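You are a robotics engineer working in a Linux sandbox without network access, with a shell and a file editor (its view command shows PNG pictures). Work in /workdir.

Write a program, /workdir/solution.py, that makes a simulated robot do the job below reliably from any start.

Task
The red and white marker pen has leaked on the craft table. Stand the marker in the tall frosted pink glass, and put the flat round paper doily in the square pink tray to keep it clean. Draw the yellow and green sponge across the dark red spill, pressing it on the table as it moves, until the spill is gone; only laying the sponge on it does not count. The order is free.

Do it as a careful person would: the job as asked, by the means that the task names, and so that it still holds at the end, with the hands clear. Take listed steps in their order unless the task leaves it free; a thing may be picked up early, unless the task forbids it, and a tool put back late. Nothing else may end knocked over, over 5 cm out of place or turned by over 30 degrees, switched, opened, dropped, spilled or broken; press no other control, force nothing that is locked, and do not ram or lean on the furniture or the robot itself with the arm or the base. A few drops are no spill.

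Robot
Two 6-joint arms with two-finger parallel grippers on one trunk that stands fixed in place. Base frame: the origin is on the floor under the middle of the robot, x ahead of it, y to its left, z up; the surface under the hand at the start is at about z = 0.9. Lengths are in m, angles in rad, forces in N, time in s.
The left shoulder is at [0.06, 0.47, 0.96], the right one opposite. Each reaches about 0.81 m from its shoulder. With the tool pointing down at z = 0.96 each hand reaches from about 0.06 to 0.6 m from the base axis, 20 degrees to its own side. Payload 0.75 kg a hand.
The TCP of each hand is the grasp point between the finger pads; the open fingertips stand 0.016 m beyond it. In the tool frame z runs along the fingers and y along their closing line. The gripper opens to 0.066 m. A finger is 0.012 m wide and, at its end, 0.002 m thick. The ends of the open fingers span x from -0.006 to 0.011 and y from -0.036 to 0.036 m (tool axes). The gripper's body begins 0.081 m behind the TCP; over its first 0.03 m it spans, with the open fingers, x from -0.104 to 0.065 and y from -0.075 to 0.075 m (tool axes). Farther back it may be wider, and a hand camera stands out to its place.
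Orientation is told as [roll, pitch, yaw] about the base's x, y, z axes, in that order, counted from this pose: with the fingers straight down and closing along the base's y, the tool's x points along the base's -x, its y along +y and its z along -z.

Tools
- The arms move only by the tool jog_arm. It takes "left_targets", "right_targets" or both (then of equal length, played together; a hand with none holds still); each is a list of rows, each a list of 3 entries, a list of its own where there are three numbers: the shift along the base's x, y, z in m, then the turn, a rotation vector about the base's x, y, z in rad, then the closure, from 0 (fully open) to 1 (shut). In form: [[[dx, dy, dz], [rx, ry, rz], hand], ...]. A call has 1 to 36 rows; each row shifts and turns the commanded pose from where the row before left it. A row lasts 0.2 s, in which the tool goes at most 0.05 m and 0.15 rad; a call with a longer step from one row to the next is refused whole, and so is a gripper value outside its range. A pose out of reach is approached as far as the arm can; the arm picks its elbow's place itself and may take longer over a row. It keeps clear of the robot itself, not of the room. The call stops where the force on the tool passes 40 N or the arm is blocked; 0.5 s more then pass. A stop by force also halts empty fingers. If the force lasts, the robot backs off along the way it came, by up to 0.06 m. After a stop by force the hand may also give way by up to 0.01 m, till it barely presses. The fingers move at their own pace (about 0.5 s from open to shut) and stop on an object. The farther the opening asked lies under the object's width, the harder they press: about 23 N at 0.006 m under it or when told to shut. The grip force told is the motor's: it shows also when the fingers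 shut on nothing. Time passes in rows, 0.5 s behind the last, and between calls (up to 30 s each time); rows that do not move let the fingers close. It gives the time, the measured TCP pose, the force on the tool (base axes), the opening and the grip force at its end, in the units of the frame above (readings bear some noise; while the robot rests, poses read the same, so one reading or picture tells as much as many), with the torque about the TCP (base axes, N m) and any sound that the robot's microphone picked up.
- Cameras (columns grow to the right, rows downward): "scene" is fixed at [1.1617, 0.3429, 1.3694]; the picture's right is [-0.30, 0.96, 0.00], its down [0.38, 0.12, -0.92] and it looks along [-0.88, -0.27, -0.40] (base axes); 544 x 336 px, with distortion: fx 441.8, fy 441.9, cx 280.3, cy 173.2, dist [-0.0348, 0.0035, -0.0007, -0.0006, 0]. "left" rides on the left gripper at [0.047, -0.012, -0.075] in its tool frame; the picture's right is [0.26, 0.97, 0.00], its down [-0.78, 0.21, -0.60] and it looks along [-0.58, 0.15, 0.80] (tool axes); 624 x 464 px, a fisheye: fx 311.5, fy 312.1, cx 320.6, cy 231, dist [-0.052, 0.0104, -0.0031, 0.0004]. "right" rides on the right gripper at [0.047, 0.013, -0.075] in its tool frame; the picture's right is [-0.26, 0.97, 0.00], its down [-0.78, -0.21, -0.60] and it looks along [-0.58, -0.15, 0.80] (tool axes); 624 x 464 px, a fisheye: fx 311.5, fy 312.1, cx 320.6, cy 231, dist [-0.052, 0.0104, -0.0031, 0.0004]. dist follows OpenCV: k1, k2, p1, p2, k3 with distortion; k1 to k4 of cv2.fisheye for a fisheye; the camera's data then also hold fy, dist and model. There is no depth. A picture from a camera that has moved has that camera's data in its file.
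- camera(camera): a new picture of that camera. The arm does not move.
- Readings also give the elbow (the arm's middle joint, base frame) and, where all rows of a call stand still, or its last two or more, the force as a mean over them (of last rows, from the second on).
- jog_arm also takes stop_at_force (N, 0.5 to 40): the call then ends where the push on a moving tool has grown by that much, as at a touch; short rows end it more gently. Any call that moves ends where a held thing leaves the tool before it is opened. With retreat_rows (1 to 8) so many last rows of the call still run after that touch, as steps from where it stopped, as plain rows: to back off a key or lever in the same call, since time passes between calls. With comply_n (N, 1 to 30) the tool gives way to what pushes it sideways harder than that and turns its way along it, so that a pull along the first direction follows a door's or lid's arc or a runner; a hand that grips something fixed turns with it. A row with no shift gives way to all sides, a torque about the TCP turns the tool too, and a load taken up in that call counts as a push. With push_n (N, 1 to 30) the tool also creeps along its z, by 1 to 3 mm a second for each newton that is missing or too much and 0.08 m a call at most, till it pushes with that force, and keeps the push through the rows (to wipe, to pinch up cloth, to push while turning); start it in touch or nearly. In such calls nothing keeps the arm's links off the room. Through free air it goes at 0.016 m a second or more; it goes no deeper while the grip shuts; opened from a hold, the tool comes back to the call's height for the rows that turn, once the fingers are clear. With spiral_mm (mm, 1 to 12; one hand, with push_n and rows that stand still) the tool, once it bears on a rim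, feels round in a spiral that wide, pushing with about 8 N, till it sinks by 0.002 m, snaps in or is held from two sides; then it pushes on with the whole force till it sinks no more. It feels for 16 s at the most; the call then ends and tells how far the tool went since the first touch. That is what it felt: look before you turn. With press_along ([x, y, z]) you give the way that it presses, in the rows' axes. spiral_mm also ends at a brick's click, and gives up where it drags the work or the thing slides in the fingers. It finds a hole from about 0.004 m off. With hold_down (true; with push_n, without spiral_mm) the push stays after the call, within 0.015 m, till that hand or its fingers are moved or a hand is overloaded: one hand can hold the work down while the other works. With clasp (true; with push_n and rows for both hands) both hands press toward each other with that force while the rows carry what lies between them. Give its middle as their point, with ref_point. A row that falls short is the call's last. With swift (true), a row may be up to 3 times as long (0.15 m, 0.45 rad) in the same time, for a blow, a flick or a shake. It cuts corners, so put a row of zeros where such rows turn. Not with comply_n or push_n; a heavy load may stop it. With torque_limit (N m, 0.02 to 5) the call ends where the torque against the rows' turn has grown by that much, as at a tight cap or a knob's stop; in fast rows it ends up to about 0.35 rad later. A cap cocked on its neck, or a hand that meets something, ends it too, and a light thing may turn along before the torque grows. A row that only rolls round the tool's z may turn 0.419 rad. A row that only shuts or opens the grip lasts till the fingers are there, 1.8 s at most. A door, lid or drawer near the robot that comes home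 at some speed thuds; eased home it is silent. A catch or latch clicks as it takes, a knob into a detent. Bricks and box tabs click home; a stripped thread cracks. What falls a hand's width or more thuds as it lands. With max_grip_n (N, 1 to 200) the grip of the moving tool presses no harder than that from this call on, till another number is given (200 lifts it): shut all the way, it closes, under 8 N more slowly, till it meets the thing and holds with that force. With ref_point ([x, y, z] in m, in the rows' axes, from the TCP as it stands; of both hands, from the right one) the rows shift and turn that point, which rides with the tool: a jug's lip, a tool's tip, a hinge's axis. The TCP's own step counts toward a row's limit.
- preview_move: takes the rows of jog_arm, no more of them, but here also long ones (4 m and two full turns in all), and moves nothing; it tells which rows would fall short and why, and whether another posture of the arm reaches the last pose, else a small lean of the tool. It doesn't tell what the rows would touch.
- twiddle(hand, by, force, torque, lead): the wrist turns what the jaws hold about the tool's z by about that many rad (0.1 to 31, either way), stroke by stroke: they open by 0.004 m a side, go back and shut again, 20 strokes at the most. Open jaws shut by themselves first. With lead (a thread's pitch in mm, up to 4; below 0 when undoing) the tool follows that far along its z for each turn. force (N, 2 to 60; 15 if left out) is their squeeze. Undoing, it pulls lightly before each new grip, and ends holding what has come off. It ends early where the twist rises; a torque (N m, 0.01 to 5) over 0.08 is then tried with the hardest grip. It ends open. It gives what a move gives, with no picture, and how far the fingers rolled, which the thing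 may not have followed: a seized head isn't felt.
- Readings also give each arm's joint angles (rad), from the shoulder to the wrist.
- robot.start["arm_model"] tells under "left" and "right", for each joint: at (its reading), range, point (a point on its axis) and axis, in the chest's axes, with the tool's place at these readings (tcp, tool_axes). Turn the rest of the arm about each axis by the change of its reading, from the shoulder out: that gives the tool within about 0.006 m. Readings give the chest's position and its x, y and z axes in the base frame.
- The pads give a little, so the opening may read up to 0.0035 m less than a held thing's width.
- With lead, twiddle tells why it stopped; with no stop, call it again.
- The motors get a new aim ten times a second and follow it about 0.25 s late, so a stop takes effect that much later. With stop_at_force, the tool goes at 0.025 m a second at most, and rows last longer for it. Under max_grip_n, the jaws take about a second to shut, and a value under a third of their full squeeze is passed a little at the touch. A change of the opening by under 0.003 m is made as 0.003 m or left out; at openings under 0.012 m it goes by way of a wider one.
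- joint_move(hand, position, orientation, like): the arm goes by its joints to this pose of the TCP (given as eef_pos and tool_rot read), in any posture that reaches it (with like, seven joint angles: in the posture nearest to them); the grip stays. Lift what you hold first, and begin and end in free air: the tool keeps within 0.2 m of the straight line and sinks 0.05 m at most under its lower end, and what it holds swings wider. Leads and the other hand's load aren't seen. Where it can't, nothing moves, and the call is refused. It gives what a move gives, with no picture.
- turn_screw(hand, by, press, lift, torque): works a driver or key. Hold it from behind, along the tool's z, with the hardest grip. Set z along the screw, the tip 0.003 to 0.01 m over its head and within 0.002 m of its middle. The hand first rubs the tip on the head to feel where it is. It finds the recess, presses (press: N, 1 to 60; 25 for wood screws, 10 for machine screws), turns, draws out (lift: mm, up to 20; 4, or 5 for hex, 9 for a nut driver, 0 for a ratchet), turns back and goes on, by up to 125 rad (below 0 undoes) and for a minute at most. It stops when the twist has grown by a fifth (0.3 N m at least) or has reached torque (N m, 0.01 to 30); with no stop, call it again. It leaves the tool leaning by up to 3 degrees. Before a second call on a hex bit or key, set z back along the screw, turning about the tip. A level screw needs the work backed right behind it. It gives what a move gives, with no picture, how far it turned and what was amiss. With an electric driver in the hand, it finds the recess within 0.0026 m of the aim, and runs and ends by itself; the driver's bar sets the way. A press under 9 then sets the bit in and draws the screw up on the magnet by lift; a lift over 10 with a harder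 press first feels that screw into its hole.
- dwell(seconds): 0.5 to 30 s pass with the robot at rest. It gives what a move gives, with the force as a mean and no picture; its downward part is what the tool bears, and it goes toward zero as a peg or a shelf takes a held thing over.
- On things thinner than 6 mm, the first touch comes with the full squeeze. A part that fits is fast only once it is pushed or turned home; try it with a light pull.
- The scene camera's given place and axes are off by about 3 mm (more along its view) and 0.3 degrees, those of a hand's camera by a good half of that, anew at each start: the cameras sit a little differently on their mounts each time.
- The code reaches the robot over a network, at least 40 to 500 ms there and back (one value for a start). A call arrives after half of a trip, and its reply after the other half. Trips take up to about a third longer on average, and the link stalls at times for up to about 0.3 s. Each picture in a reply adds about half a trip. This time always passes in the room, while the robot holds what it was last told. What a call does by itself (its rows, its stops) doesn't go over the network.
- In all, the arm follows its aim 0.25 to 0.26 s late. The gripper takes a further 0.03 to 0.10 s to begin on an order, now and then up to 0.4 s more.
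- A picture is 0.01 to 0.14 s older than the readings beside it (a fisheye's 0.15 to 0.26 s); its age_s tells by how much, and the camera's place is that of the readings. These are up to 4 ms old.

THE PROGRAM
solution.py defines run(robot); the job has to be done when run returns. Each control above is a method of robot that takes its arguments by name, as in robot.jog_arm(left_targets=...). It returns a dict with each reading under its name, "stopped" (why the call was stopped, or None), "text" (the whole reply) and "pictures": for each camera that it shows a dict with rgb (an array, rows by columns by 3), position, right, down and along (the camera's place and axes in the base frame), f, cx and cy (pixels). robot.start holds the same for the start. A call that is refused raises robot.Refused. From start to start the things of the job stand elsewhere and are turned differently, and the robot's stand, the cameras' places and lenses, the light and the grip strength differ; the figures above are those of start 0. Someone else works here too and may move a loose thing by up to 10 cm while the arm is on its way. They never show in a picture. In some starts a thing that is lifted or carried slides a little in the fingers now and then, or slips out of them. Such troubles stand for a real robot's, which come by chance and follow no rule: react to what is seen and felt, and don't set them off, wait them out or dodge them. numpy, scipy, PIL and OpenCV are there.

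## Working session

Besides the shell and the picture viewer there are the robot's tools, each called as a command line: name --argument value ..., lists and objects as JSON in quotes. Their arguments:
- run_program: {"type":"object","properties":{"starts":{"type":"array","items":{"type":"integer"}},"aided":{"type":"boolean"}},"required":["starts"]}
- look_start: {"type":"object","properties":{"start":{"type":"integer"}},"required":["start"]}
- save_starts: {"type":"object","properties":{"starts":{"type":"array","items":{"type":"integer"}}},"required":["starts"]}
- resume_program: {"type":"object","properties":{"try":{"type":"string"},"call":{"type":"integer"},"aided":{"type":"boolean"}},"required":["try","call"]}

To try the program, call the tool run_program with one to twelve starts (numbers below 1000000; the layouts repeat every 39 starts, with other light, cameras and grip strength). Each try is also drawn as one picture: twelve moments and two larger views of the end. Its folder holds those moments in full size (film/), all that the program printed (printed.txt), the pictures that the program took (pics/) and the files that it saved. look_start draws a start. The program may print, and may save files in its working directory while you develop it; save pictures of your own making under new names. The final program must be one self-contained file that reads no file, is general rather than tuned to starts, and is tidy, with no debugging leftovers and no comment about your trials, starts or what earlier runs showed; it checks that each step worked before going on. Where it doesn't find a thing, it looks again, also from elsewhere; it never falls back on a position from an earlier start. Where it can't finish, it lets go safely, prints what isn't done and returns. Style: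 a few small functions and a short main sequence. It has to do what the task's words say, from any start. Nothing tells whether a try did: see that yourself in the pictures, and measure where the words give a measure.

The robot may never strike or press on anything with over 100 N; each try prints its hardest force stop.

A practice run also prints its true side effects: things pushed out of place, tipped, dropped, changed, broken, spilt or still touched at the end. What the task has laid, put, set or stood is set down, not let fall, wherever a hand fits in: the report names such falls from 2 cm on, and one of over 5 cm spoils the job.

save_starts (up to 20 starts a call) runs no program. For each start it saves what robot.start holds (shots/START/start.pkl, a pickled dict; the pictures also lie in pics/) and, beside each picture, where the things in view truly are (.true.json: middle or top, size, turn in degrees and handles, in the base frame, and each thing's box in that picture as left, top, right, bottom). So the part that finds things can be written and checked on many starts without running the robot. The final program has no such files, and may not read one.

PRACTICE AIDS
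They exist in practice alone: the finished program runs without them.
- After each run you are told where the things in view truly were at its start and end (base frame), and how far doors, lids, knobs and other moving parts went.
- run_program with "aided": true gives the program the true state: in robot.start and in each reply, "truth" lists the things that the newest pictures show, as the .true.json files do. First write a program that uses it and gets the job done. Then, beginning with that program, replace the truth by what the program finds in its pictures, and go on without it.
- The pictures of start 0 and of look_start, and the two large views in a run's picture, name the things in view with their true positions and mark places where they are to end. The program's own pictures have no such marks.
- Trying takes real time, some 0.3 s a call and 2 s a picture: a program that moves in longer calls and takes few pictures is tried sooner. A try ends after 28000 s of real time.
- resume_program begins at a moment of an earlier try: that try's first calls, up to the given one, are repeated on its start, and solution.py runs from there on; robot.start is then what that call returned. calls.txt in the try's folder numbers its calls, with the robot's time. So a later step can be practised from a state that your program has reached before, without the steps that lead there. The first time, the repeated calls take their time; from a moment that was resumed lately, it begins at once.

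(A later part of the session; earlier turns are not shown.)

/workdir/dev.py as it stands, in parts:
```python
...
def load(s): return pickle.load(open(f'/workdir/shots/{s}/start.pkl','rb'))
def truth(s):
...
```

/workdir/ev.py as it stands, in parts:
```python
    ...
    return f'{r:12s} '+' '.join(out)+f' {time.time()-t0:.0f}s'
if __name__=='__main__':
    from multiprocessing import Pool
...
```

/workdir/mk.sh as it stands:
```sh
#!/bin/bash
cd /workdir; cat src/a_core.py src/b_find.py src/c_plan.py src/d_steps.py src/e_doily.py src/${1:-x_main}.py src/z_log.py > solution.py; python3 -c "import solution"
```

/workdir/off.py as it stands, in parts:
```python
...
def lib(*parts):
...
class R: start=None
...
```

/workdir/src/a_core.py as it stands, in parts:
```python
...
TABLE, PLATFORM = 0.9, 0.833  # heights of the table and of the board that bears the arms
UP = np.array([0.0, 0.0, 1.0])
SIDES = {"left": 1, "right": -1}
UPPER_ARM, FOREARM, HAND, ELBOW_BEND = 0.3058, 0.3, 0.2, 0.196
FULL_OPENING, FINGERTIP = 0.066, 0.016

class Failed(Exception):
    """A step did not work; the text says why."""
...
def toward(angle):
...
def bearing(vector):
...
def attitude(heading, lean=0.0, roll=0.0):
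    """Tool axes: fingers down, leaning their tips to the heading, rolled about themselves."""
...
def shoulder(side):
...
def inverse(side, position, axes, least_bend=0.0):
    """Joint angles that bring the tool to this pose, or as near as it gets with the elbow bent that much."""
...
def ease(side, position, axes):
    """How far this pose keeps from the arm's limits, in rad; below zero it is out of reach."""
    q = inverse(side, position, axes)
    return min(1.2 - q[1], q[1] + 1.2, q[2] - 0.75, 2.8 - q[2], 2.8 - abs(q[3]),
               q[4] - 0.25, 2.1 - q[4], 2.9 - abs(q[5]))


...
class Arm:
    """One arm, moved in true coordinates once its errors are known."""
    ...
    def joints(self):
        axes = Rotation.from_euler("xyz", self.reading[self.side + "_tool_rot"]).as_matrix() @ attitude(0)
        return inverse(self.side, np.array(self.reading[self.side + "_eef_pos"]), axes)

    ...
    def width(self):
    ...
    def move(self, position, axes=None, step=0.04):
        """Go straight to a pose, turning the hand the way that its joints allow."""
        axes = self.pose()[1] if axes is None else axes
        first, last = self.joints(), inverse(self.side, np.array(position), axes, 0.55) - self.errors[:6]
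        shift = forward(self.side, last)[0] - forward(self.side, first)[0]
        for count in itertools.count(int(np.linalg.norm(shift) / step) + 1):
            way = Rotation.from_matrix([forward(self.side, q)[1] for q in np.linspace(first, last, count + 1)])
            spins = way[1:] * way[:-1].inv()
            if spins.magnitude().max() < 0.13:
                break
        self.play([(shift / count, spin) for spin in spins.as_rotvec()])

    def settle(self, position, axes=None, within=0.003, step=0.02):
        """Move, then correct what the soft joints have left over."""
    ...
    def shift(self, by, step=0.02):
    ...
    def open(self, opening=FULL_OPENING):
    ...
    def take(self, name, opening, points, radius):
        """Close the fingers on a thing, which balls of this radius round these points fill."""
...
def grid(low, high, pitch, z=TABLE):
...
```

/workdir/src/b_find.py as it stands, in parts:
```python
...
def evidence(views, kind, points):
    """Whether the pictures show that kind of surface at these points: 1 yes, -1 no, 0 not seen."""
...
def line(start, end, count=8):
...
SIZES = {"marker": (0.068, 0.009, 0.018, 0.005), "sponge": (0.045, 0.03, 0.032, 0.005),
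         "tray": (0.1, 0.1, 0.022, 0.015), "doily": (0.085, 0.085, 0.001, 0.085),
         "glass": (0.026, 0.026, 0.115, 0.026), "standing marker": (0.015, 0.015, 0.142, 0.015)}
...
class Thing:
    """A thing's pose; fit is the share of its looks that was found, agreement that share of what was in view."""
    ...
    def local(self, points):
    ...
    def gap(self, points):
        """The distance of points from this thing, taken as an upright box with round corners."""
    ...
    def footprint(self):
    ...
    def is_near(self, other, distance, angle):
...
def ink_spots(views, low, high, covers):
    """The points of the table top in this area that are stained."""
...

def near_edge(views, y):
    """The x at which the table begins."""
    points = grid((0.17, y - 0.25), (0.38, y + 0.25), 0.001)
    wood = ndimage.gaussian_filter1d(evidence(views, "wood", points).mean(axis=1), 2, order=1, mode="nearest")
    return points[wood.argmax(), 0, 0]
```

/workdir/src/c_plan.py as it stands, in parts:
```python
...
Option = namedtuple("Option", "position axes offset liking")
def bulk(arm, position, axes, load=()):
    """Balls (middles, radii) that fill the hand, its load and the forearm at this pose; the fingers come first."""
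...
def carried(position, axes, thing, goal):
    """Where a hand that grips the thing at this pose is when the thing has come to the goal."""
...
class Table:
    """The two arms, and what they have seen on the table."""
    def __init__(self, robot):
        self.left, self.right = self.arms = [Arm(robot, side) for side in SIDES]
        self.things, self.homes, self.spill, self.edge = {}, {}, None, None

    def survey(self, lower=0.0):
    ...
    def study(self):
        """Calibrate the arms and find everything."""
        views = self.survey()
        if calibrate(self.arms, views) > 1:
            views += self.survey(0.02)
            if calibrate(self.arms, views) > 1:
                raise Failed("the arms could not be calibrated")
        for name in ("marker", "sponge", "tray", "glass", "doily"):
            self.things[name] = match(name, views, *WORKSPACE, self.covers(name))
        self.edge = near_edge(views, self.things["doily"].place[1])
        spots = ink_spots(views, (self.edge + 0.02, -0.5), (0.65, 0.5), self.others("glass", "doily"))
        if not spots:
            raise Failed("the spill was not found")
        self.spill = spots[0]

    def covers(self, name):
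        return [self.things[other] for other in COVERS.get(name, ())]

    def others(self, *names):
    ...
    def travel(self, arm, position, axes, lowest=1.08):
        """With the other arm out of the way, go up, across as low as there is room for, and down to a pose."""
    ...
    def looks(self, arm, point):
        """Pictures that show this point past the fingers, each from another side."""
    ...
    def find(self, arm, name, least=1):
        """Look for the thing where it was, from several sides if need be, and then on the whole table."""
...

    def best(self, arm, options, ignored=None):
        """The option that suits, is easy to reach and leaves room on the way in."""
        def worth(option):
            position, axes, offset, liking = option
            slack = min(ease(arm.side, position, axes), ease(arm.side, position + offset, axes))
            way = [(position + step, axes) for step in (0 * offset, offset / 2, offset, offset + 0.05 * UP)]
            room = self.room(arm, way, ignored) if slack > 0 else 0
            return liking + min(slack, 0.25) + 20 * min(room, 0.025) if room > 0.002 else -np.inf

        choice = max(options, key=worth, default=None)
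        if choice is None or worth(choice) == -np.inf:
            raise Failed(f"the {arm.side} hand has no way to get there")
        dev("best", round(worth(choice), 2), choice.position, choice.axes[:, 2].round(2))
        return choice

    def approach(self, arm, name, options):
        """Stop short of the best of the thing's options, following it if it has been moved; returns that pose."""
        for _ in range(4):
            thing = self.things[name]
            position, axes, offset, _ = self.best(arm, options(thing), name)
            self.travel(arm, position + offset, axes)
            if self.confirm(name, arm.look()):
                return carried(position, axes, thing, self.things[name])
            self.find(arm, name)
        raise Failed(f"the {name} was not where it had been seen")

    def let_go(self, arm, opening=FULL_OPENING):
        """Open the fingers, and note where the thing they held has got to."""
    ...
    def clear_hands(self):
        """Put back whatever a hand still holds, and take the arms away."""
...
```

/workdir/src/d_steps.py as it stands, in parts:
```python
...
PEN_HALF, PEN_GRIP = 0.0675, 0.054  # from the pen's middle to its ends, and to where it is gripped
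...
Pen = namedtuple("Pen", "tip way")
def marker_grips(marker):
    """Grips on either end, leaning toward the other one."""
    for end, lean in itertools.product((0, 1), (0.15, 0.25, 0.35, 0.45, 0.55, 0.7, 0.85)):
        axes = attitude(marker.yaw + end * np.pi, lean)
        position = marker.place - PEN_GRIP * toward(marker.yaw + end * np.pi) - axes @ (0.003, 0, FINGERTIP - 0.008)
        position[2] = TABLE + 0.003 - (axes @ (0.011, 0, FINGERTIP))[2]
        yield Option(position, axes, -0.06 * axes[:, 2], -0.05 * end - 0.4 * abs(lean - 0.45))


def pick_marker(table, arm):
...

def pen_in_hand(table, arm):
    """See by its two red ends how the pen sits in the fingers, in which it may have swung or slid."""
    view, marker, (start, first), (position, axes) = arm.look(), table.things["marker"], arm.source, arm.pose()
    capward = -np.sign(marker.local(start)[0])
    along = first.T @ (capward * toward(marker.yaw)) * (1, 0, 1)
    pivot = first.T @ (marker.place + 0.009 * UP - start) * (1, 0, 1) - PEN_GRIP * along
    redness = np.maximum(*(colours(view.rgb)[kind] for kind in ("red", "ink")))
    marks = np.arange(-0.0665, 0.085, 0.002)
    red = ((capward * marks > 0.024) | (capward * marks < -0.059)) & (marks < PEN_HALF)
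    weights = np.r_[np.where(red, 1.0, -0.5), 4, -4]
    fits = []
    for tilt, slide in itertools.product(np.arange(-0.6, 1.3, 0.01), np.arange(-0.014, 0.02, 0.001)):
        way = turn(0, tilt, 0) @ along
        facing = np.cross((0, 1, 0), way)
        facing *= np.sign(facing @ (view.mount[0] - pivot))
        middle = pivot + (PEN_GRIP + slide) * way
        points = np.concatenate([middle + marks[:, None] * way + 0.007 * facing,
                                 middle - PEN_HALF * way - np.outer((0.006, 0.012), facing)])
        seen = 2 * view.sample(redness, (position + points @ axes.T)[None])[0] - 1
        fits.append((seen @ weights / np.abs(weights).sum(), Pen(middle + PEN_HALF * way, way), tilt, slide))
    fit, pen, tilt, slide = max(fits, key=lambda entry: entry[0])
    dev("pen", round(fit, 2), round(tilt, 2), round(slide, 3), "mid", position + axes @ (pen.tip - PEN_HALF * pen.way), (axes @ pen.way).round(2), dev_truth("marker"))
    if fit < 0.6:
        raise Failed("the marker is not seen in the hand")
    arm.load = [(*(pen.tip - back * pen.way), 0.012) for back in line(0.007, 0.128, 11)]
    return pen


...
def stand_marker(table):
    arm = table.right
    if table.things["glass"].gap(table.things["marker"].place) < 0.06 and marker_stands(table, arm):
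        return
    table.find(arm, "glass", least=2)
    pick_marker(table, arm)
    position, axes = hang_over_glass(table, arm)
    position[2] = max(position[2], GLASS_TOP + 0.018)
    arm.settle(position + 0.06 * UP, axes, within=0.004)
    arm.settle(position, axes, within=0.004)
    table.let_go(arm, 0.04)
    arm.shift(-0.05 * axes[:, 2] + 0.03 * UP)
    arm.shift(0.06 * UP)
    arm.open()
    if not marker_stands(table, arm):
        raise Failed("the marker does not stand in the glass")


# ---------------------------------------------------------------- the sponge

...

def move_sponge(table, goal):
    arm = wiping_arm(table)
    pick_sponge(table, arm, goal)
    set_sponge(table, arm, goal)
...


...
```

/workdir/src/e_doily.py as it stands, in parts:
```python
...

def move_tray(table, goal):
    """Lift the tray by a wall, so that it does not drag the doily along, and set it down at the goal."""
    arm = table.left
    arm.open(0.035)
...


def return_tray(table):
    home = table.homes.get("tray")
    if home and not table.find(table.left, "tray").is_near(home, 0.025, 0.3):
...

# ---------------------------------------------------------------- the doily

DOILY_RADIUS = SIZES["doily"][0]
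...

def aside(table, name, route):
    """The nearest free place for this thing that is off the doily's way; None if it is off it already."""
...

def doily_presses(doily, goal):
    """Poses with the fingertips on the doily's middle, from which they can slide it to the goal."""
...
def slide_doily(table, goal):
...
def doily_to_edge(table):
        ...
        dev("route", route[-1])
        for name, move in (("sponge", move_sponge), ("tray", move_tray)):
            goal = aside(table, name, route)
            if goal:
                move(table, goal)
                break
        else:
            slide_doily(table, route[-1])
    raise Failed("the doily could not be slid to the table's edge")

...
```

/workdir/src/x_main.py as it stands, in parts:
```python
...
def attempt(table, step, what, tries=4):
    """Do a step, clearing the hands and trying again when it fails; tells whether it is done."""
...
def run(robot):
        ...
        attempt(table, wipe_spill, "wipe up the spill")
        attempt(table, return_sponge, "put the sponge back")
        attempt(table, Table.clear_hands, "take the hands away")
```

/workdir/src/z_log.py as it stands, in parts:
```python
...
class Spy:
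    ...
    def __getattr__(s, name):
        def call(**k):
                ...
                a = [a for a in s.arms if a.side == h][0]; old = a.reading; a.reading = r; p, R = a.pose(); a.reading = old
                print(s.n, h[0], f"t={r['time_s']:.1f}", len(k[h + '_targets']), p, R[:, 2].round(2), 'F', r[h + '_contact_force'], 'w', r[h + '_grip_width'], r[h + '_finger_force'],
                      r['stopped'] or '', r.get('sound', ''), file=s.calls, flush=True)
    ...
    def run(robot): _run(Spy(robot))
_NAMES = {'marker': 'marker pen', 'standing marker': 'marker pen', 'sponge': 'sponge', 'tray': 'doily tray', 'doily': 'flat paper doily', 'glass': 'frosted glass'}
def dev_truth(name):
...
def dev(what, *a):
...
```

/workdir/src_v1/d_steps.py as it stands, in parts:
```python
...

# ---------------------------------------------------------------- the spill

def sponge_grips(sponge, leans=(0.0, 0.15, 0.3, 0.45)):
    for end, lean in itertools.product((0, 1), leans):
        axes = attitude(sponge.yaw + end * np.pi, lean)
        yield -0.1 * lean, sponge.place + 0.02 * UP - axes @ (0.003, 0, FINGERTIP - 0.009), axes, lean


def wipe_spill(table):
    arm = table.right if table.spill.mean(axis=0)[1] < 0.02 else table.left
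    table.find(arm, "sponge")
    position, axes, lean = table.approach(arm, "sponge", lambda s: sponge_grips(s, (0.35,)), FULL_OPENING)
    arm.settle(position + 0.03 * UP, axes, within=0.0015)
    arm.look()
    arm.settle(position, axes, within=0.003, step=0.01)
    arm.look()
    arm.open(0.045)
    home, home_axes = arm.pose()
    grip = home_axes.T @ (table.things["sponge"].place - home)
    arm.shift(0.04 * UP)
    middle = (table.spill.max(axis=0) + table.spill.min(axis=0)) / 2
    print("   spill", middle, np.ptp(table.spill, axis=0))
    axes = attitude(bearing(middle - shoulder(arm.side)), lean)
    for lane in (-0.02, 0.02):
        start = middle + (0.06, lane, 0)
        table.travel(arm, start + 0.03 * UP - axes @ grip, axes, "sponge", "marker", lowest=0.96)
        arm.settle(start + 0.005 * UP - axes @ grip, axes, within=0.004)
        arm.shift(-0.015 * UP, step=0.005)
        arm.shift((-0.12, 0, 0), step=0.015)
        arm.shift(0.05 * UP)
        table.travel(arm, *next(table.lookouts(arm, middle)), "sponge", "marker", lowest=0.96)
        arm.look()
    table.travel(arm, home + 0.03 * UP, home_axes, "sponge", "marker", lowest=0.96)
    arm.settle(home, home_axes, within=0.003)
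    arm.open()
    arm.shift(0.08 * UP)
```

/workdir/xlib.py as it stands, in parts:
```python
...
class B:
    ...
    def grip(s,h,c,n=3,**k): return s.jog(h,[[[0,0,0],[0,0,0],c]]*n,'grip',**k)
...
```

```bash
cd /workdir; cat > mock.py <<'E'
"""planner check with a perfect kinematic robot and true places"""
from off import *
from dev import truth
from scipy.spatial.transform import Rotation as Rot
import io,contextlib
N={'marker':'marker pen','sponge':'sponge','tray':'doily tray','doily':'flat paper doily','glass':'frosted glass'}
def tyaw(t):
    if 'yaw' in t: return np.radians(t['yaw'])
    c=np.array(t['corners']); e=[c[1]-c[0]+c[2]-c[3],c[2]-c[1]+c[3]-c[0]]; e=max(e,key=lambda v:np.linalg.norm(v[:2])); return np.arctan2(e[1],e[0])
def one(arg):
    s,seed=arg
    S=lib('a_core','b_find','c_plan','d_steps','e_doily','x_main'); notes=[]; log=[]
    S.dev=lambda *a: log.append(a); S.dev_truth=lambda n:''; S.dev_doily=lambda:''
    class Rb:
        class Refused(Exception): pass
        def __init__(r):
            r.p={k:np.array([0.28,0.45*v,1.2]) for k,v in S.SIDES.items()}; r.R={k:S.attitude(0) for k in S.SIDES}; r.w={k:0.066 for k in S.SIDES}; r.start=r.read(); r.worst=(9,); r.n=0; r.tight=(9,)
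        def read(r):
            d={'stopped':None}
            for k in S.SIDES: d[k+'_eef_pos']=r.p[k].copy(); d[k+'_tool_rot']=Rot.from_matrix(r.R[k]@S.attitude(0).T).as_euler('xyz'); d[k+'_grip_width']=r.w[k]
            return d
        def jog_arm(r,**k):
            (key,rows),=k.items(); h=key.split('_')[0]; r.n+=1; arm=T.arms[h=='right']
            for sh,sp,c in rows:
                assert np.linalg.norm(sh)<=0.05 and np.linalg.norm(sp)<=0.15
                r.p[h]=r.p[h]+sh; r.R[h]=Rot.from_rotvec(sp).as_matrix()@r.R[h]; r.w[h]=0.066*(1-c)+(0.0016 if c==1 or abs(0.066*(1-c)-0.042)<1e-6 else 0)
                q=S.inverse(h,r.p[h],r.R[h]); e=min(1.4-abs(q[1]),q[2]-0.5,2.9-q[2],3.0-abs(q[3]),q[4]-0.1,2.25-q[4],3.05-abs(q[5]))
                if e<r.worst[0]: r.worst=(round(e,2),h,r.p[h].round(2),q.round(1))
                m,rad=S.bulk(arm,r.p[h],r.R[h])
                for n in ('glass',):
                    g=np.min(T.things[n].gap(m)-rad)
                    if g<r.tight[0] and not (np.linalg.norm((r.p[h]-T.things[n].place)[:2])<0.06 and r.p[h][2]>1.02): r.tight=(round(g,3),r.p[h].round(2))
            return r.read()
    rb=Rb(); T=S.Table(rb); tr=truth(s)
    for n,k in N.items(): T.things[n]=S.Thing(n,tr[k]['centre'],0 if n in('doily','glass') else tyaw(tr[k]))
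    d=T.things['doily'].place; T.edge=d[0]-0.15; c=d+(0.085,-0.16,0); g=S.grid(c-0.06,c+0.06,0.004).reshape(-1,3); T.spill=g[np.hypot((g-c)[:,0]/0.055,(g-c)[:,1]/0.039)<1]
    tag=''
    if seed:
        rng=np.random.default_rng(seed*100+s); n=rng.choice(list(N))
        for _ in range(200):
            t=S.Thing(n,T.things[n].place+rng.uniform(0.05,0.1)*S.toward(rng.uniform(0,6.3)),T.things[n].yaw+rng.uniform(-.5,.5)*(n in S.SYMMETRY))
            f=t.footprint()
            if f[:,0].min()>T.edge+0.01 and f[:,1].max()<d[1]+0.42 and f[:,1].min()>d[1]-0.66 and t.gap(T.spill).min()>0 and all(o.gap(f).min()>0.02 for o in T.others(n,*(['tray'] if n=='doily' else ['doily'] if n=='tray' else []))): T.things[n]=t; tag=f'{n}@{t.place[:2].round(2)}'; break
    S.Arm.look=lambda a:None
    S.Table.refit=lambda t,n,v,r:True
    S.Table.survey=lambda t,lower=0:(_ for _ in ()).throw(S.Failed('no lookout'))
    def pen(table,arm):
        marker,(start,first)=table.things['marker'],arm.source; along=first.T@(-np.sign(marker.local(start)[0])*S.toward(marker.yaw)); pivot=first.T@(marker.place+0.009*S.UP-start)-S.PEN_GRIP*along
        return S.Pen(pivot+(S.PEN_GRIP+S.PEN_HALF)*along,along)
    S.pen_in_hand=pen; st={'ink':True}
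    def stands(table,arm):
        n=len(list(table.looks(arm,table.things['glass'].place+0.08*S.UP)))
        if n<2: notes.append(f'glass looks {n}')
        if table.things['glass'].gap(table.things['marker'].place)<0: table.things['marker']=S.Thing('standing marker',table.things['glass'].place); return True
    S.marker_stands=stands
    def stains(table,arm):
        n=len(list(table.looks(arm,c)))
        if n<2: notes.append(f'spill looks {n}')
        r=table.spill if st['ink'] else []; st['ink']=False; return r
    S.stains=stains
    for f in ('move_tray','move_sponge'):
        def wrap(fn,f=f):
            def w(t,goal): notes.append(f"{f[5:]}{(goal.place-t.things[goal.name].place)[:2].round(2)}"); fn(t,goal)
            return w
        setattr(S,f,wrap(getattr(S,f)))
    for step in (S.stand_marker,S.put_doily,S.wipe_spill,S.return_sponge):
        try: step(T)
        except S.Failed as e: notes.append(f'FAIL {step.__name__}: {e}'); T.clear_hands()
    route=[l[1][1].round(2) for l in log if l[0]=='route']
    return f"{s:2d} {tag} calls {rb.n} y{route[-1:]} {' '.join(notes)} | limit {rb.worst if rb.worst[0]<0.05 else rb.worst[0]} glass {rb.tight if rb.tight[0]<0.015 else rb.tight[0]}".replace('np.float64','').replace('array','')
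if __name__=='__main__':
    from multiprocessing import Pool
    for l in Pool(2).imap(one,[(s,int(k)) for k in sys.argv[1:] for s in range(39)]): print(l,flush=True)
E
time python3 mock.py 0
```

```text
 0  calls 138 y[(0.01)] tray[0.   0.07] tray[-0.   -0.07] | limit 0.2 glass 0.073
 1  calls 107 y[(0.11)]  | limit 0.2 glass 0.122
 2  calls 124 y[(0.05)] tray[0.01 0.02] | limit 0.18 glass 0.026
 3  calls 159 y[(-0.02)] sponge[ 0.   -0.07] tray[0.05 0.08] tray[-0.05 -0.08] | limit 0.2 glass 0.091
 4  calls 107 y[(0.1)]  | limit ((0.0), 'right', ([ 0.3 , -0.23,  1.2 ]), ([ 1. ,  0.2,  0.9, -0.5,  2.2,  2. ])) glass 0.098
 5  calls 159 y[(-0.02)] sponge[ 0.03 -0.1 ] tray[0.   0.08] tray[-0.   -0.08] | limit ((-0.13), 'right', ([ 0.33, -0.22,  1.16]), ([ 0.6,  0.4,  0.7,  0.3,  2.4, -2.4])) glass 0.117
 6  calls 138 y[(0.27)] tray[0.06 0.09] tray[-0.06 -0.09] | limit 0.2 glass 0.024
 7  calls 107 y[(0.05)]  | limit 0.2 glass 0.06
 8  calls 128 y[(0.05)] sponge[ 0.   -0.06] | limit 0.07 glass 0.061
 9  calls 107 y[(0.1)]  | limit 0.2 glass 0.027
10  calls 108 y[(0.1)]  | limit ((-0.03), 'right', ([ 0.39, -0.27,  1.15]), ([ 0.4,  0.4,  0.7,  0.3,  2.3, -2.4])) glass 0.074
11  calls 136 y[(0.29)] tray[0.02 0.03] tray[-0.02 -0.03] | limit 0.2 glass 0.12
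12  calls 128 y[(0.05)] sponge[ 0.   -0.08] | limit 0.2 glass 0.052
13  calls 127 y[(0.05)] sponge[ 0.   -0.02] | limit 0.2 glass 0.07
14  calls 124 y[(0.1)] tray[0.   0.02] | limit 0.2 glass 0.062
15  calls 124 y[(0.1)] tray[0.   0.02] | limit ((-0.03), 'right', ([ 0.39, -0.25,  1.15]), ([ 0.7,  0.4,  0.7, -0.4,  2.3,  2.2])) glass 0.09
16  calls 138 y[(0.0)] tray[0.02 0.03] tray[-0.02 -0.03] | limit 0.2 glass 0.111
17  calls 107 y[(0.0)]  | limit ((-0.05), 'right', ([ 0.42, -0.36,  1.17]), ([ 0.1,  0.4,  0.7,  0.4,  2.3, -2.1])) glass 0.095
18  calls 159 y[(-0.02)] sponge[ 0.   -0.04] tray[0.   0.12] tray[-0.   -0.12] | limit 0.2 glass 0.053
19  calls 90 y[(0.05)] FAIL stand_marker: the right hand has no way to get there | limit 0.2 glass 0.038
20  calls 138 y[(-0.07)] tray[0.   0.12] tray[-0.   -0.12] | limit 0.17 glass 0.024
21  calls 159 y[(-0.04)] sponge[ 0.   -0.11] tray[0.   0.12] tray[-0.   -0.12] | limit 0.19 glass 0.032
22  calls 91 y[(0.05)] FAIL stand_marker: the right hand has no way to get there | limit 0.09 glass 0.081
23  calls 127 y[(-0.02)] sponge[ 0.   -0.03] | limit ((-0.11), 'right', ([ 0.41, -0.31,  1.13]), ([ 0.5,  0.5,  0.7, -0.2,  2.4,  2.7])) glass 0.112
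24  calls 138 y[(0.01)] tray[0.   0.06] tray[-0.   -0.06] | limit ((0.02), 'right', ([ 0.41, -0.28,  1.15]), ([ 0.4,  0.4,  0.7,  0.2,  2.2, -2.6])) glass 0.061
25  calls 107 y[(0.11)]  | limit 0.2 glass 0.033
26  calls 107 y[(0.05)]  | limit 0.2 glass 0.024
27  calls 107 y[(0.05)]  | limit 0.2 glass 0.124
28  calls 153 y[(0.26)] sponge[ 0.01 -0.05] tray[0.   0.08] tray[-0.   -0.08] | limit 0.2 glass 0.073
29  calls 108 y[(0.05)]  | limit 0.09 glass 0.016
30  calls 159 y[(-0.03)] sponge[ 0.02 -0.08] tray[0.03 0.13] tray[-0.03 -0.13] | limit 0.2 glass 0.083
31  calls 159 y[(-0.04)] sponge[ 0.   -0.05] tray[0.   0.11] tray[-0.   -0.11] | limit 0.2 glass 0.027
32  calls 159 y[(0.09)] sponge[ 0.   -0.02] tray[0.   0.04] tray[-0.   -0.04] | limit 0.2 glass 0.089
33  calls 106 y[(0.05)]  | limit 0.18 glass 0.104
34  calls 128 y[(0.0)] sponge[ 0.  -0.1] | limit 0.2 glass 0.109
35  calls 159 y[(0.05)] sponge[ 0.   -0.08] tray[0.   0.05] tray[-0.   -0.05] | limit 0.2 glass 0.031
36  calls 153 y[(0.22)] sponge[ 0.05 -0.08] tray[0.03 0.11] tray[-0.03 -0.11] | limit 0.2 glass 0.07
37  calls 128 y[(0.05)] sponge[ 0.   -0.05] | limit 0.2 glass 0.063
38  calls 128 y[(0.05)] sponge[ 0.   -0.09] | limit 0.2 glass 0.048
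real	0m13.661s
user	0m25.:00s
sys	0m0.089s
```

```bash
cd /workdir; python3 - <<'E'
from dev import *
m=load(0)['arm_model']['right']
for k,v in m.items():
    if k=='joints':
        for j in v: print(j)
    else: print(k,v)
E
```

```text
at [0.68277, 0.03351, 0.0, 1.41249, -0.0007, 1.70693, 0.68033]
range [[-3.05433, 3.05433], [-1.81514, 1.22173], [0.0, 0.0], [0.03491, 3.10669], [-3.05433, 3.05433], [-1.8326, 2.19911], [-3.05433, 3.05433]]
point [[0.06, -0.47, -0.048], [0.06, -0.47, 0.0], [0.06, -0.47, 0.0], [0.114, -0.4261, 0.2978], [0.2679, -0.3009, 0.3227], [0.3449, -0.2383, 0.3352], [0.344, -0.2391, 0.2304]]
axis [[0.0, 0.0, 1.0], [-0.6309, 0.7758, 0.0], [0.0, 0.0, 0.0], [-0.6309, 0.7758, 0.0], [0.7698, 0.626, 0.1244], [-0.6309, 0.7759, -0.0006], [-0.0084, -0.0077, -0.9999]]
slides [False, False, False, False, False, False, False]
tcp [0.3433, -0.2398, 0.1354]
tool_axes [[-1.0, -0.0015, 0.0076], [-0.0016, 1.0, -0.0077], [-0.0076, -0.0077, -0.9999]]
```

```bash
cd /workdir; python3 - <<'E'
s=open('src/a_core.py').read()
s=s.replace('''        first, last = self.joints(), inverse(self.side, np.array(position), axes, 0.55) - self.errors[:6]
''','''        first, last = self.joints(), inverse(self.side, np.array(position), axes, 0.55) - self.errors[:6]
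        last = np.clip(last, LOWEST - 0.05, HIGHEST + 0.05)
''')
s=s.replace('''FULL_OPENING, FINGERTIP''','''LOWEST, HIGHEST = np.array([(-2.9, 2.9), (-1.2, 1.15), (0.75, 2.8), (-2.8, 2.8), (0.25, 2.1), (-2.95, 2.95)]).T  # joints
FULL_OPENING, FINGERTIP''',1)
s=s.replace('''    return min(1.2 - q[1], q[1] + 1.2, q[2] - 0.75, 2.8 - q[2], 2.8 - abs(q[3]),
               q[4] - 0.25, 2.1 - q[4], 2.9 - abs(q[5]))
''','''    return min(*(q - LOWEST), *(HIGHEST - q))
''')
open('src/a_core.py','w').write(s)
s=open('src/d_steps.py').read()
s=s.replace('''    for end, lean in itertools.product((0, 1), (0.15, 0.25, 0.35, 0.45, 0.55, 0.7, 0.85)):
        axes = attitude(marker.yaw + end * np.pi, lean)
''','''    for end, askew, lean in itertools.product((0, 1), (0, -0.12, 0.12, -0.25, 0.25), np.arange(0.15, 0.9, 0.1)):
        axes = attitude(marker.yaw + end * np.pi + askew, lean)
''')
s=s.replace("-0.05 * end - 0.4 * abs(lean - 0.45))","-0.05 * end - 1.2 * abs(askew) - 0.4 * abs(lean - 0.45))")
s=s.replace('''    along = first.T @ (capward * toward(marker.yaw)) * (1, 0, 1)
''','''    along = first.T @ toward(bearing(np.cross(first[:, 1], UP)))
''')
s=s.replace('''    pivot = first.T @ (marker.place + 0.009 * UP - start) * (1, 0, 1) - PEN_GRIP * along
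''','''    pivot = first.T @ (marker.place + 0.009 * UP - PEN_GRIP * capward * toward(marker.yaw) - start) * (1, 0, 1)
''')
open('src/d_steps.py','w').write(s)
E
python3 mock.py 0 1 2 3 4 5 6 | grep -E "FAIL|looks|limit \(|glass \(" | cut -c1-220
```

```text
22  calls 91 y[(0.05)] FAIL stand_marker: the right hand has no way to get there | limit 0.1 glass 0.081
22 glass@[ 0.44 -0.37] calls 107 y[(0.05)]  | limit 0.2 glass ((0.014), ([ 0.46, -0.26,  0.93]))
22 tray@[0.48 0.32] calls 91 y[(0.05)] FAIL stand_marker: the right hand has no way to get there | limit 0.1 glass 0.081
25 glass@[ 0.34 -0.32] calls 107 y[(0.11)]  | limit 0.2 glass ((0.013), ([ 0.42, -0.24,  0.93]))
12 marker@[ 0.42 -0.16] calls 128 y[(0.05)] sponge[ 0.   -0.08] | limit 0.18 glass ((0.012), ([ 0.39, -0.21,  0.93]))
25 marker@[ 0.43 -0.28] calls 107 y[(0.11)]  | limit 0.19 glass ((0.004), ([ 0.38, -0.3 ,  0.93]))
 3 doily@[0.36 0.09] calls 78 y[(0.26)] FAIL put_doily: there is no free place for the tray | limit 0.2 glass 0.091
22 sponge@[ 0.36 -0.23] calls 91 y[(0.05)] FAIL stand_marker: the right hand has no way to get there | limit 0.2 glass 0.057
22 tray@[0.48 0.33] calls 91 y[(0.05)] FAIL stand_marker: the right hand has no way to get there | limit 0.1 glass 0.081
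29 marker@[ 0.48 -0.23] calls 108 y[(0.05)]  | limit 0.1 glass ((0.009), ([ 0.46, -0.28,  0.93]))
 0 sponge@[ 0.36 -0.2 ] calls 138 y[(0.01)] tray[0.   0.07] tray[-0.   -0.07] | limit 0.2 glass ((0.008), ([ 0.34, -0.23,  0.98]))
22 sponge@[ 0.37 -0.23] calls 91 y[(0.05)] FAIL stand_marker: the right hand has no way to get there | limit 0.17 glass 0.059
36 marker@[0.38 0.05] calls 136 y[(0.22)] FAIL stand_marker: the right hand has no way to get there sponge[-0.03 -0.13] tray[0.03 0.11] tray[-0.03 -0.11] | limit 0.2 glass 0.112
```

```bash
cd /workdir; python3 - <<'E'
s=open('src/c_plan.py').read()
s=s.replace('''        self.things, self.homes, self.spill, self.edge = {}, {}, None, None
''','''        self.things, self.homes = {}, {}  # where the things are, and where they were when first touched
        self.edge = self.spill = self.clutter = None
''')
s=s.replace('''        spots = ink_spots(views, (self.edge + 0.02, -0.5), (0.65, 0.5), self.others("glass", "doily"))
''','''        self.clutter = clutter(views, (self.edge + 0.015, -0.75), (0.8, 0.75), self.others())
        spots = ink_spots(views, (self.edge + 0.02, -0.5), (0.65, 0.5), self.others("glass", "doily"))
''')
a=s.index("    def best("); b=s.index("    def approach(")
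s=s[:a]+'''    def rate(self, arm, options, ignored=None):
        """The worth of the option that suits, is easy to reach and leaves room on the way in; and that option."""
        def worth(position, axes, offset, liking):
            slack = min(ease(arm.side, position, axes), ease(arm.side, position + offset, axes))
            way = [(position + step, axes) for step in (0 * offset, offset / 2, offset, offset + 0.05 * UP)]
            room = self.room(arm, way, ignored) if slack > 0 else 0
            return liking + min(slack, 0.25) + 20 * min(room, 0.025) if room > 0.004 else -np.inf

        return max([(-np.inf, None)] + [(worth(*option), option) for option in options], key=lambda entry: entry[0])

    def best(self, arm, options, ignored=None):
        worth, option = self.rate(arm, options, ignored)
        if not option:
            raise Failed(f"the {arm.side} hand has no way to get there")
        dev("best", round(worth, 2), option.position, option.axes[:, 2].round(2))
        return option

    def free_place(self, name, suits):
        """The nearest place for this thing that suits and lies on bare table."""
        thing = self.things[name]
        for distance, angle in itertools.product(np.arange(0.02, 0.3, 0.015), np.arange(16) * np.pi / 8):
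            goal = Thing(name, thing.place + distance * toward(angle), thing.yaw)
            if (goal.place[0] > self.edge + SIZES[name][0] and goal.gap(self.clutter).min() > 0.005
                    and all(other.gap(goal.footprint()).min() > 0.02 for other in self.others(name, "doily"))
                    and suits(goal)):
                return goal
        raise Failed(f"there is no free place for the {name}")

'''+s[b:]
open('src/c_plan.py','w').write(s)

s=open('src/b_find.py').read()
s=s.replace('''def near_edge(''','''def clutter(views, low, high, known):
    """The points in this area that are not bare table, leaving out the known things."""
    points = grid(low, high, 0.005)
    taken = ndimage.binary_opening(evidence(views, "wood", points) < -0.3)
    for thing in known:
        taken &= thing.gap(points) > 0.02
    return points[taken]


def near_edge(''')
open('src/b_find.py','w').write(s)

s=open('src/d_steps.py').read()
a=s.index("def pen_in_hand(")
b=s.index("# ---------------------------------------------------------------- the sponge")
marker=s[a:b].replace('''    table.find(arm, "glass", least=2)
    pick_marker(table, arm)
''','''    bring_in_reach(table, arm, "marker", end_grips)
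    table.find(arm, "glass", least=2)
    pick(table, arm, "marker", end_grips)
    arm.shift(0.06 * UP)
''')
s='''

# ---------------------------------------------------------------- picking up and setting down

OPENINGS = {"marker": (0.045, 0), "sponge": (FULL_OPENING, 0.042), "tray": (0.035, 0)}  # before and in the grip
LEANS = (0.15, 0.3, 0.45, 0.6, 0.75)


def marker_grips(marker, behind=0.0):
    """Grips so far behind the marker's middle, leaning toward either end."""
    for end, askew, lean in itertools.product((0, 1), (0, -0.12, 0.12, -0.25, 0.25), np.arange(0.15, 0.9, 0.1)):
        axes = attitude(marker.yaw + end * np.pi + askew, lean)
        position = marker.place - behind * toward(marker.yaw + end * np.pi) - axes @ (0.003, 0, FINGERTIP - 0.008)
        position[2] = TABLE + 0.003 - (axes @ (0.011, 0, FINGERTIP))[2]
        yield Option(position, axes, -0.06 * axes[:, 2], -0.05 * end - 1.2 * abs(askew) - 0.4 * abs(lean - 0.45))


def sponge_grips(sponge, leans=LEANS):
    """Grips across the sponge's width."""
    for end, askew, lean in itertools.product((0, 1), (0, -0.1, 0.1), leans):
        axes = attitude(sponge.yaw + end * np.pi + askew, lean)
        position = sponge.place + 0.022 * UP - axes @ (0.003, 0, FINGERTIP - 0.009)
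        yield Option(position, axes, -0.06 * axes[:, 2], -3 * abs(askew) - 0.1 * lean)


def tray_grips(tray, doily):
    """Pinches on a wall, best on the doily's side: lifted there, the tray does not drag the doily along."""
    for side, along, lean in itertools.product(range(4), (-1, 1), (0.0, 0.15, 0.3, 0.45)):
        out = tray.yaw + side * np.pi / 2
        axes = attitude(out + along * np.pi / 2, lean)
        position = tray.place + 0.096 * toward(out) + 0.008 * UP - axes @ (0.011, 0, FINGERTIP)
        facing = toward(out) @ toward(bearing(doily.place - tray.place))
        yield Option(position, axes, 0.07 * UP, min(facing, 0.6) - 0.2 * lean)


def pick(table, arm, name, grips):
    """Close the fingers on a thing, by the best of its grips."""
    table.find(arm, name)
    arm.open(OPENINGS[name][0])
    position, axes = table.approach(arm, name, grips)
    arm.settle(position + 0.025 * UP, axes, within=0.002)
    arm.settle(position, axes, step=0.01)
    thing, (half_length, half_width, height, _) = table.things[name], SIZES[name]
    table.homes.setdefault(name, thing)
    spine = line(half_width - half_length, half_length - half_width, 11)[:, None] * toward(thing.yaw)
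    arm.take(name, OPENINGS[name][1], thing.place + height / 2 * UP + spine, min(half_width, 0.03))


def set_down(table, arm, goal):
    position, axes = carried(*arm.source, table.things[arm.held], goal)
    if arm.held == "tray":
        arm.settle(arm.source[0] + 0.014 * UP, within=0.004, step=0.01)
    else:
        table.travel(arm, position + 0.03 * UP, axes, lowest=0.96)
    arm.settle(position + 0.014 * UP, axes, within=0.004, step=0.015)
    arm.settle(position, axes, step=0.01)
    table.let_go(arm, OPENINGS[arm.held][0])
    arm.shift(0.07 * UP)
    arm.open()


def move_thing(table, name, goal):
    """Set a thing at another place, with the arm that does it best."""
    def grips(arm, thing):
        options = {"marker": marker_grips(thing), "sponge": sponge_grips(thing),
                   "tray": tray_grips(thing, table.things["doily"])}[name]
        return [grip for grip in options if ease(arm.side, *carried(grip.position, grip.axes, thing, goal)) > 0]

    arm = max(table.arms, key=lambda each: table.rate(each, grips(each, table.things[name]), name)[0])
    pick(table, arm, name, lambda thing: grips(arm, thing))
    set_down(table, arm, goal)
    if not table.find(arm, name).is_near(goal, 0.03, 0.35):
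        raise Failed(f"the {name} did not stay where it was set")


def bring_in_reach(table, arm, name, grips):
    """Move a thing a little if this arm cannot well take it by such a grip where it lies."""
    if table.rate(arm, grips(table.things[name]), name)[0] < 0.25:
        move_thing(table, name, table.free_place(name, lambda goal: table.rate(arm, grips(goal), name)[0] > 0.5))


def bring_home(table, name):
    """Put a thing that has been handled back where it was."""
    if name in table.homes:
        thing = table.find(table.nearer_arm(table.things[name].place), name)
        if not thing.is_near(table.homes[name], 0.03, 0.35):
            move_thing(table, name, table.homes[name])


# ---------------------------------------------------------------- the marker

PEN_HALF, PEN_GRIP = 0.0675, 0.054  # from the pen's middle to its ends, and to where it is gripped
GLASS_TOP, GLASS_FLOOR = TABLE + 0.115, TABLE + 0.009

# A held pen in the tool's axes: its free end, and the way from the fingers to that end.
Pen = namedtuple("Pen", "tip way")


def end_grips(marker):
    return marker_grips(marker, PEN_GRIP)


'''+marker+'''# ---------------------------------------------------------------- the spill

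def stroke(table, arm, far, near):
    """Draw the held sponge, pressed on the table, from one point to the other."""
    (start, first), sponge = arm.source, table.things["sponge"]
    radial = sponge.yaw + bearing(far - shoulder(arm.side)) - bearing(np.cross(first[:, 1], UP))
    options = [Option(*carried(start, first, sponge, Thing("sponge", near, radial + askew)), far - near,
                      -0.1 * abs(askew)) for askew in line(-0.75, 0.75, 7)]
    end, axes, offset, _ = table.best(arm, options)
    table.travel(arm, end + offset + 0.025 * UP, axes, lowest=0.96)
    for position in np.linspace(end + offset, end, int(np.linalg.norm(offset) / 0.03) + 2):
        arm.move(position - 0.007 * UP, axes, step=0.012)
    arm.shift(0.05 * UP)


def stains(table, arm):
    """The points round the spill's place that show ink from two sides."""
    low, high = table.spill.min(axis=0), table.spill.max(axis=0)
    views = list(itertools.islice(table.looks(arm, (low + high) / 2), 2))
    spots = ink_spots(views, low - 0.05, high + 0.05, table.others("glass", "doily"))
    dev("stains", [(len(s), s.mean(axis=0)[:2].round(3).tolist()) for s in spots])
    return np.concatenate([np.zeros((0, 3)), *spots])


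def wipe(table, arm, ink):
    """Draw the sponge over these points in overlapping lanes, and set it down again."""
    low, high = ink.min(axis=0), ink.max(axis=0)
    middle, half = (low + high) / 2, np.maximum((high - low) / 2, (0.04, 0.015, 0))
    farthest = middle + (half[0], -SIDES[arm.side] * half[1], 0.03)
    heading = bearing(farthest - shoulder(arm.side))
    leans = [lean for lean in LEANS if ease(arm.side, farthest, attitude(heading, lean)) > 0.15]
    bring_in_reach(table, arm, "sponge", lambda sponge: sponge_grips(sponge, leans))
    pick(table, arm, "sponge", lambda sponge: sponge_grips(sponge, leans))
    for y in np.linspace(0.015 - half[1], half[1] - 0.015, int(half[1] / 0.016) + 1):
        stroke(table, arm, middle + (half[0] - 0.005, y, 0), middle + (-half[0], y, 0))
    sponge, home = table.things["sponge"], table.homes["sponge"]
    set_down(table, arm, home if ease(arm.side, *carried(*arm.source, sponge, home)) > 0 else sponge)


def wipe_spill(table):
    arm = table.nearer_arm(table.spill.mean(axis=0))
    ink = stains(table, arm)
    if len(ink):
        wipe(table, arm, ink)
        if len(stains(table, arm)):
            raise Failed("some of the spill is left")


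def tidy_up(table):
    bring_home(table, "tray")
    bring_home(table, "sponge")
'''
open('src/d_steps.py','w').write(s)

s=open('src/c_plan.py').read()
s=s.replace('''    def covers(self, name):''','''    def nearer_arm(self, point):
        return self.left if point[1] > 0 else self.right

    def covers(self, name):''')
open('src/c_plan.py','w').write(s)

s=open('src/e_doily.py').read()
s="\n\n"+s[s.index("# ---------------------------------------------------------------- the doily"):]
a=s.index("def aside("); b=s.index("def doily_presses(")
s=s[:a]+s[b:]
s=s.replace('''        for name, move in (("sponge", move_sponge), ("tray", move_tray)):
            goal = aside(table, name, route)
            if goal:
                move(table, goal)
                break
        else:
            slide_doily(table, route[-1])
''','''        for name in ("sponge", "tray"):
            if table.things[name].gap(route).min() < DOILY_RADIUS + 0.004:
                move_thing(table, name, table.free_place(name, lambda goal: goal.gap(route).min() > DOILY_RADIUS + 0.015))
                break
        else:
            slide_doily(table, route[-1])
''')
s=s.replace("    return_tray(table)\n","    bring_home(table, \"tray\")\n")
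open('src/e_doily.py','w').write(s)
s=open('src/x_main.py').read()
s=s.replace('attempt(table, return_sponge, "put the sponge back")','attempt(table, tidy_up, "put the tray and the sponge back")')
open('src/x_main.py','w').write(s)

s=open('mock.py').read()
a=s.index("    for f in ('move_tray'"); b=s.index("    for step in")
s=s[:a]+'''    fn=S.move_thing
    def w(t,name,goal): notes.append(f"{name}{(goal.place-t.things[name].place)[:2].round(2)}"); fn(t,name,goal)
    S.move_thing=w
'''+s[b:]
s=s.replace("S.return_sponge","S.tidy_up").replace("    tag=''\n","    tag=''; g=S.grid((0.2,-0.8),(0.85,0.8),0.005).reshape(-1,3); T.clutter=np.concatenate([T.spill,g[(g[:,1]>d[1]+0.42)|(g[:,1]<d[1]-0.66)|(np.linalg.norm(g-d-(0.33,0.04,0),axis=1)<0.05)|(np.linalg.norm(g-d-(0.2,-0.5,0),axis=1)<0.09)]])\n")
open('mock.py','w').write(s)
E
./mk.sh; python3 mock.py 0 | cut -c1-200;  python3 mock.py 1 2 3 4 5 6 | grep -E "FAIL|looks|limit \(|glass \(|marker\[" | cut -c1-220
```

```text
 0  calls 149 y[(0.01)] tray[0.02 0.06] tray[-0.02 -0.06] | limit 0.2 glass 0.073
 1  calls 111 y[(0.11)]  | limit 0.2 glass 0.122
 2  calls 135 y[(0.05)] tray[0.02 0.01] | limit 0.18 glass 0.026
 3  calls 172 y[(-0.02)] sponge[ 0.   -0.08] tray[0.1  0.04] tray[-0.1  -0.04] | limit 0.2 glass 0.091
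 4  calls 111 y[(0.1)]  | limit 0.15 glass 0.098
 5  calls 172 y[(-0.02)] sponge[ 0.04 -0.09] tray[0.03 0.07] tray[-0.03 -0.07] | limit 0.1 glass 0.117
 6  calls 149 y[(0.27)] tray[0.1  0.04] tray[-0.1  -0.04] | limit 0.2 glass 0.024
 7  calls 112 y[(0.05)]  | limit 0.2 glass 0.063
 8  calls 135 y[(0.05)] sponge[ 0.   -0.07] | limit 0.15 glass 0.061
 9  calls 112 y[(0.1)]  | limit 0.2 glass 0.027
10  calls 111 y[(0.1)]  | limit 0.1 glass 0.074
11  calls 143 y[(0.29)] tray[0.03 0.01] tray[-0.03 -0.01] | limit 0.2 glass 0.12
12  calls 135 y[(0.05)] sponge[ 0.04 -0.09] | limit 0.2 glass 0.049
13  calls 134 y[(0.05)] sponge[ 0.01 -0.03] | limit 0.2 glass 0.073
14  calls 135 y[(0.1)] tray[0.01 0.01] | limit 0.19 glass 0.062
15  calls 134 y[(0.1)] tray[0.01 0.01] | limit 0.1 glass 0.09
16  calls 149 y[(0.0)] tray[0.05 0.  ] tray[-0.05  0.  ] | limit 0.2 glass 0.111
17  calls 111 y[(0.0)]  | limit 0.1 glass 0.095
18  calls 173 y[(-0.02)] sponge[ 0.   -0.04] tray[0.   0.13] tray[ 0.   -0.13] | limit 0.2 glass 0.056
19  calls 112 y[(0.05)]  | limit 0.13 glass 0.038
20  calls 149 y[(-0.07)] tray[0.09 0.09] tray[-0.09 -0.09] | limit 0.2 glass 0.024
21  calls 172 y[(-0.04)] sponge[ 0.04 -0.1 ] tray[0.   0.13] tray[ 0.   -0.13] | limit 0.1 glass 0.042
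22  calls 128 y[(0.05)] marker[0.04 0.  ] | limit 0.1 glass 0.021
23  calls 134 y[(-0.02)] sponge[-0.01 -0.03] | limit 0.1 glass 0.112
24  calls 149 y[(0.01)] tray[0.05 0.05] tray[-0.05 -0.05] | limit 0.1 glass 0.061
25  calls 111 y[(0.11)]  | limit 0.2 glass 0.037
26  calls 112 y[(0.05)]  | limit 0.2 glass 0.025
27  calls 112 y[(0.05)]  | limit 0.2 glass 0.125
28  calls 163 y[(0.26)] sponge[ 0.02 -0.05] tray[0.06 0.06] tray[-0.06 -0.06] | limit 0.2 glass 0.074
29  calls 112 y[(0.05)]  | limit 0.1 glass 0.016
30  calls 173 y[(-0.03)] sponge[ 0.03 -0.07] tray[0.1 0.1] tray[-0.1 -0.1] | limit 0.2 glass 0.083
31  calls 173 y[(-0.04)] sponge[ 0.   -0.05] tray[0.04 0.1 ] tray[-0.04 -0.1 ] | limit 0.2 glass 0.027
32  calls 172 y[(0.09)] sponge[-0.01 -0.02] tray[0.01 0.03] tray[-0.01 -0.03] | limit 0.2 glass 0.089
33  calls 111 y[(0.05)]  | limit 0.18 glass 0.104
34  calls 134 y[(0.0)] sponge[ 0.  -0.1] | limit 0.2 glass 0.109
35  calls 173 y[(0.05)] sponge[ 0.   -0.08] tray[0.02 0.05] tray[-0.02 -0.05] | limit 0.2 glass 0.036
36  calls 163 y[(0.22)] sponge[ 0.04 -0.1 ] tray[0.04 0.1 ] tray[-0.04 -0.1 ] | limit 0.2 glass 0.07
37  calls 134 y[(0.05)] sponge[ 0.   -0.05] | limit 0.2 glass 0.063
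38  calls 134 y[(0.05)] sponge[ 0.04 -0.09] | limit 0.2 glass 0.048
21 sponge@[ 0.3  -0.14] calls 189 y[(-0.04)] marker[ 0.   -0.04] sponge[-0.02 -0.05] tray[0.   0.13] tray[ 0.   -0.13] | limit 0.1 glass 0.015
22 glass@[ 0.44 -0.37] calls 112 y[(0.05)]  | limit 0.2 glass ((0.014), ([ 0.46, -0.26,  0.92]))
22 tray@[0.48 0.32] calls 128 y[(0.05)] marker[0.04 0.  ] | limit 0.1 glass 0.021
25 glass@[ 0.34 -0.32] calls 112 y[(0.11)]  | limit 0.2 glass ((0.014), ([ 0.42, -0.24,  0.92]))
12 marker@[ 0.42 -0.16] calls 135 y[(0.05)] sponge[ 0.04 -0.09] | limit 0.18 glass ((0.012), ([ 0.39, -0.21,  0.92]))
25 marker@[ 0.43 -0.28] calls 129 y[(0.11)] marker[0.02 0.  ] | limit 0.19 glass 0.025
22 sponge@[ 0.36 -0.23] calls 129 y[(0.05)] marker[0.04 0.  ] | limit 0.19 glass 0.021
16 sponge@[ 0.4  -0.24] calls 166 y[(0.0)] marker[0.04 0.  ] tray[0.05 0.  ] tray[-0.05  0.  ] | limit 0.2 glass 0.061
22 tray@[0.48 0.33] calls 128 y[(0.05)] marker[0.04 0.  ] | limit 0.1 glass 0.021
29 marker@[ 0.48 -0.23] calls 112 y[(0.05)]  | limit 0.1 glass ((0.009), ([ 0.47, -0.28,  0.92]))
 0 sponge@[ 0.36 -0.2 ] calls 149 y[(0.01)] tray[0.02 0.06] tray[-0.02 -0.06] | limit 0.2 glass ((0.008), ([ 0.34, -0.23,  0.98]))
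21 sponge@[ 0.34 -0.1 ] calls 172 y[(-0.04)] sponge[ 0.02 -0.06] tray[0.   0.13] tray[ 0.   -0.13] | limit 0.1 glass ((0.012), ([ 0.37, -0.16,  0.93]))
22 sponge@[ 0.37 -0.23] calls 129 y[(0.05)] marker[0.04 0.  ] | limit 0.17 glass 0.021
36 marker@[0.38 0.05] calls 182 y[(0.22)] marker[-0.05 -0.05] sponge[ 0.04 -0.1 ] tray[0.04 0.1 ] tray[-0.04 -0.1 ] | limit 0.2 glass 0.069
```

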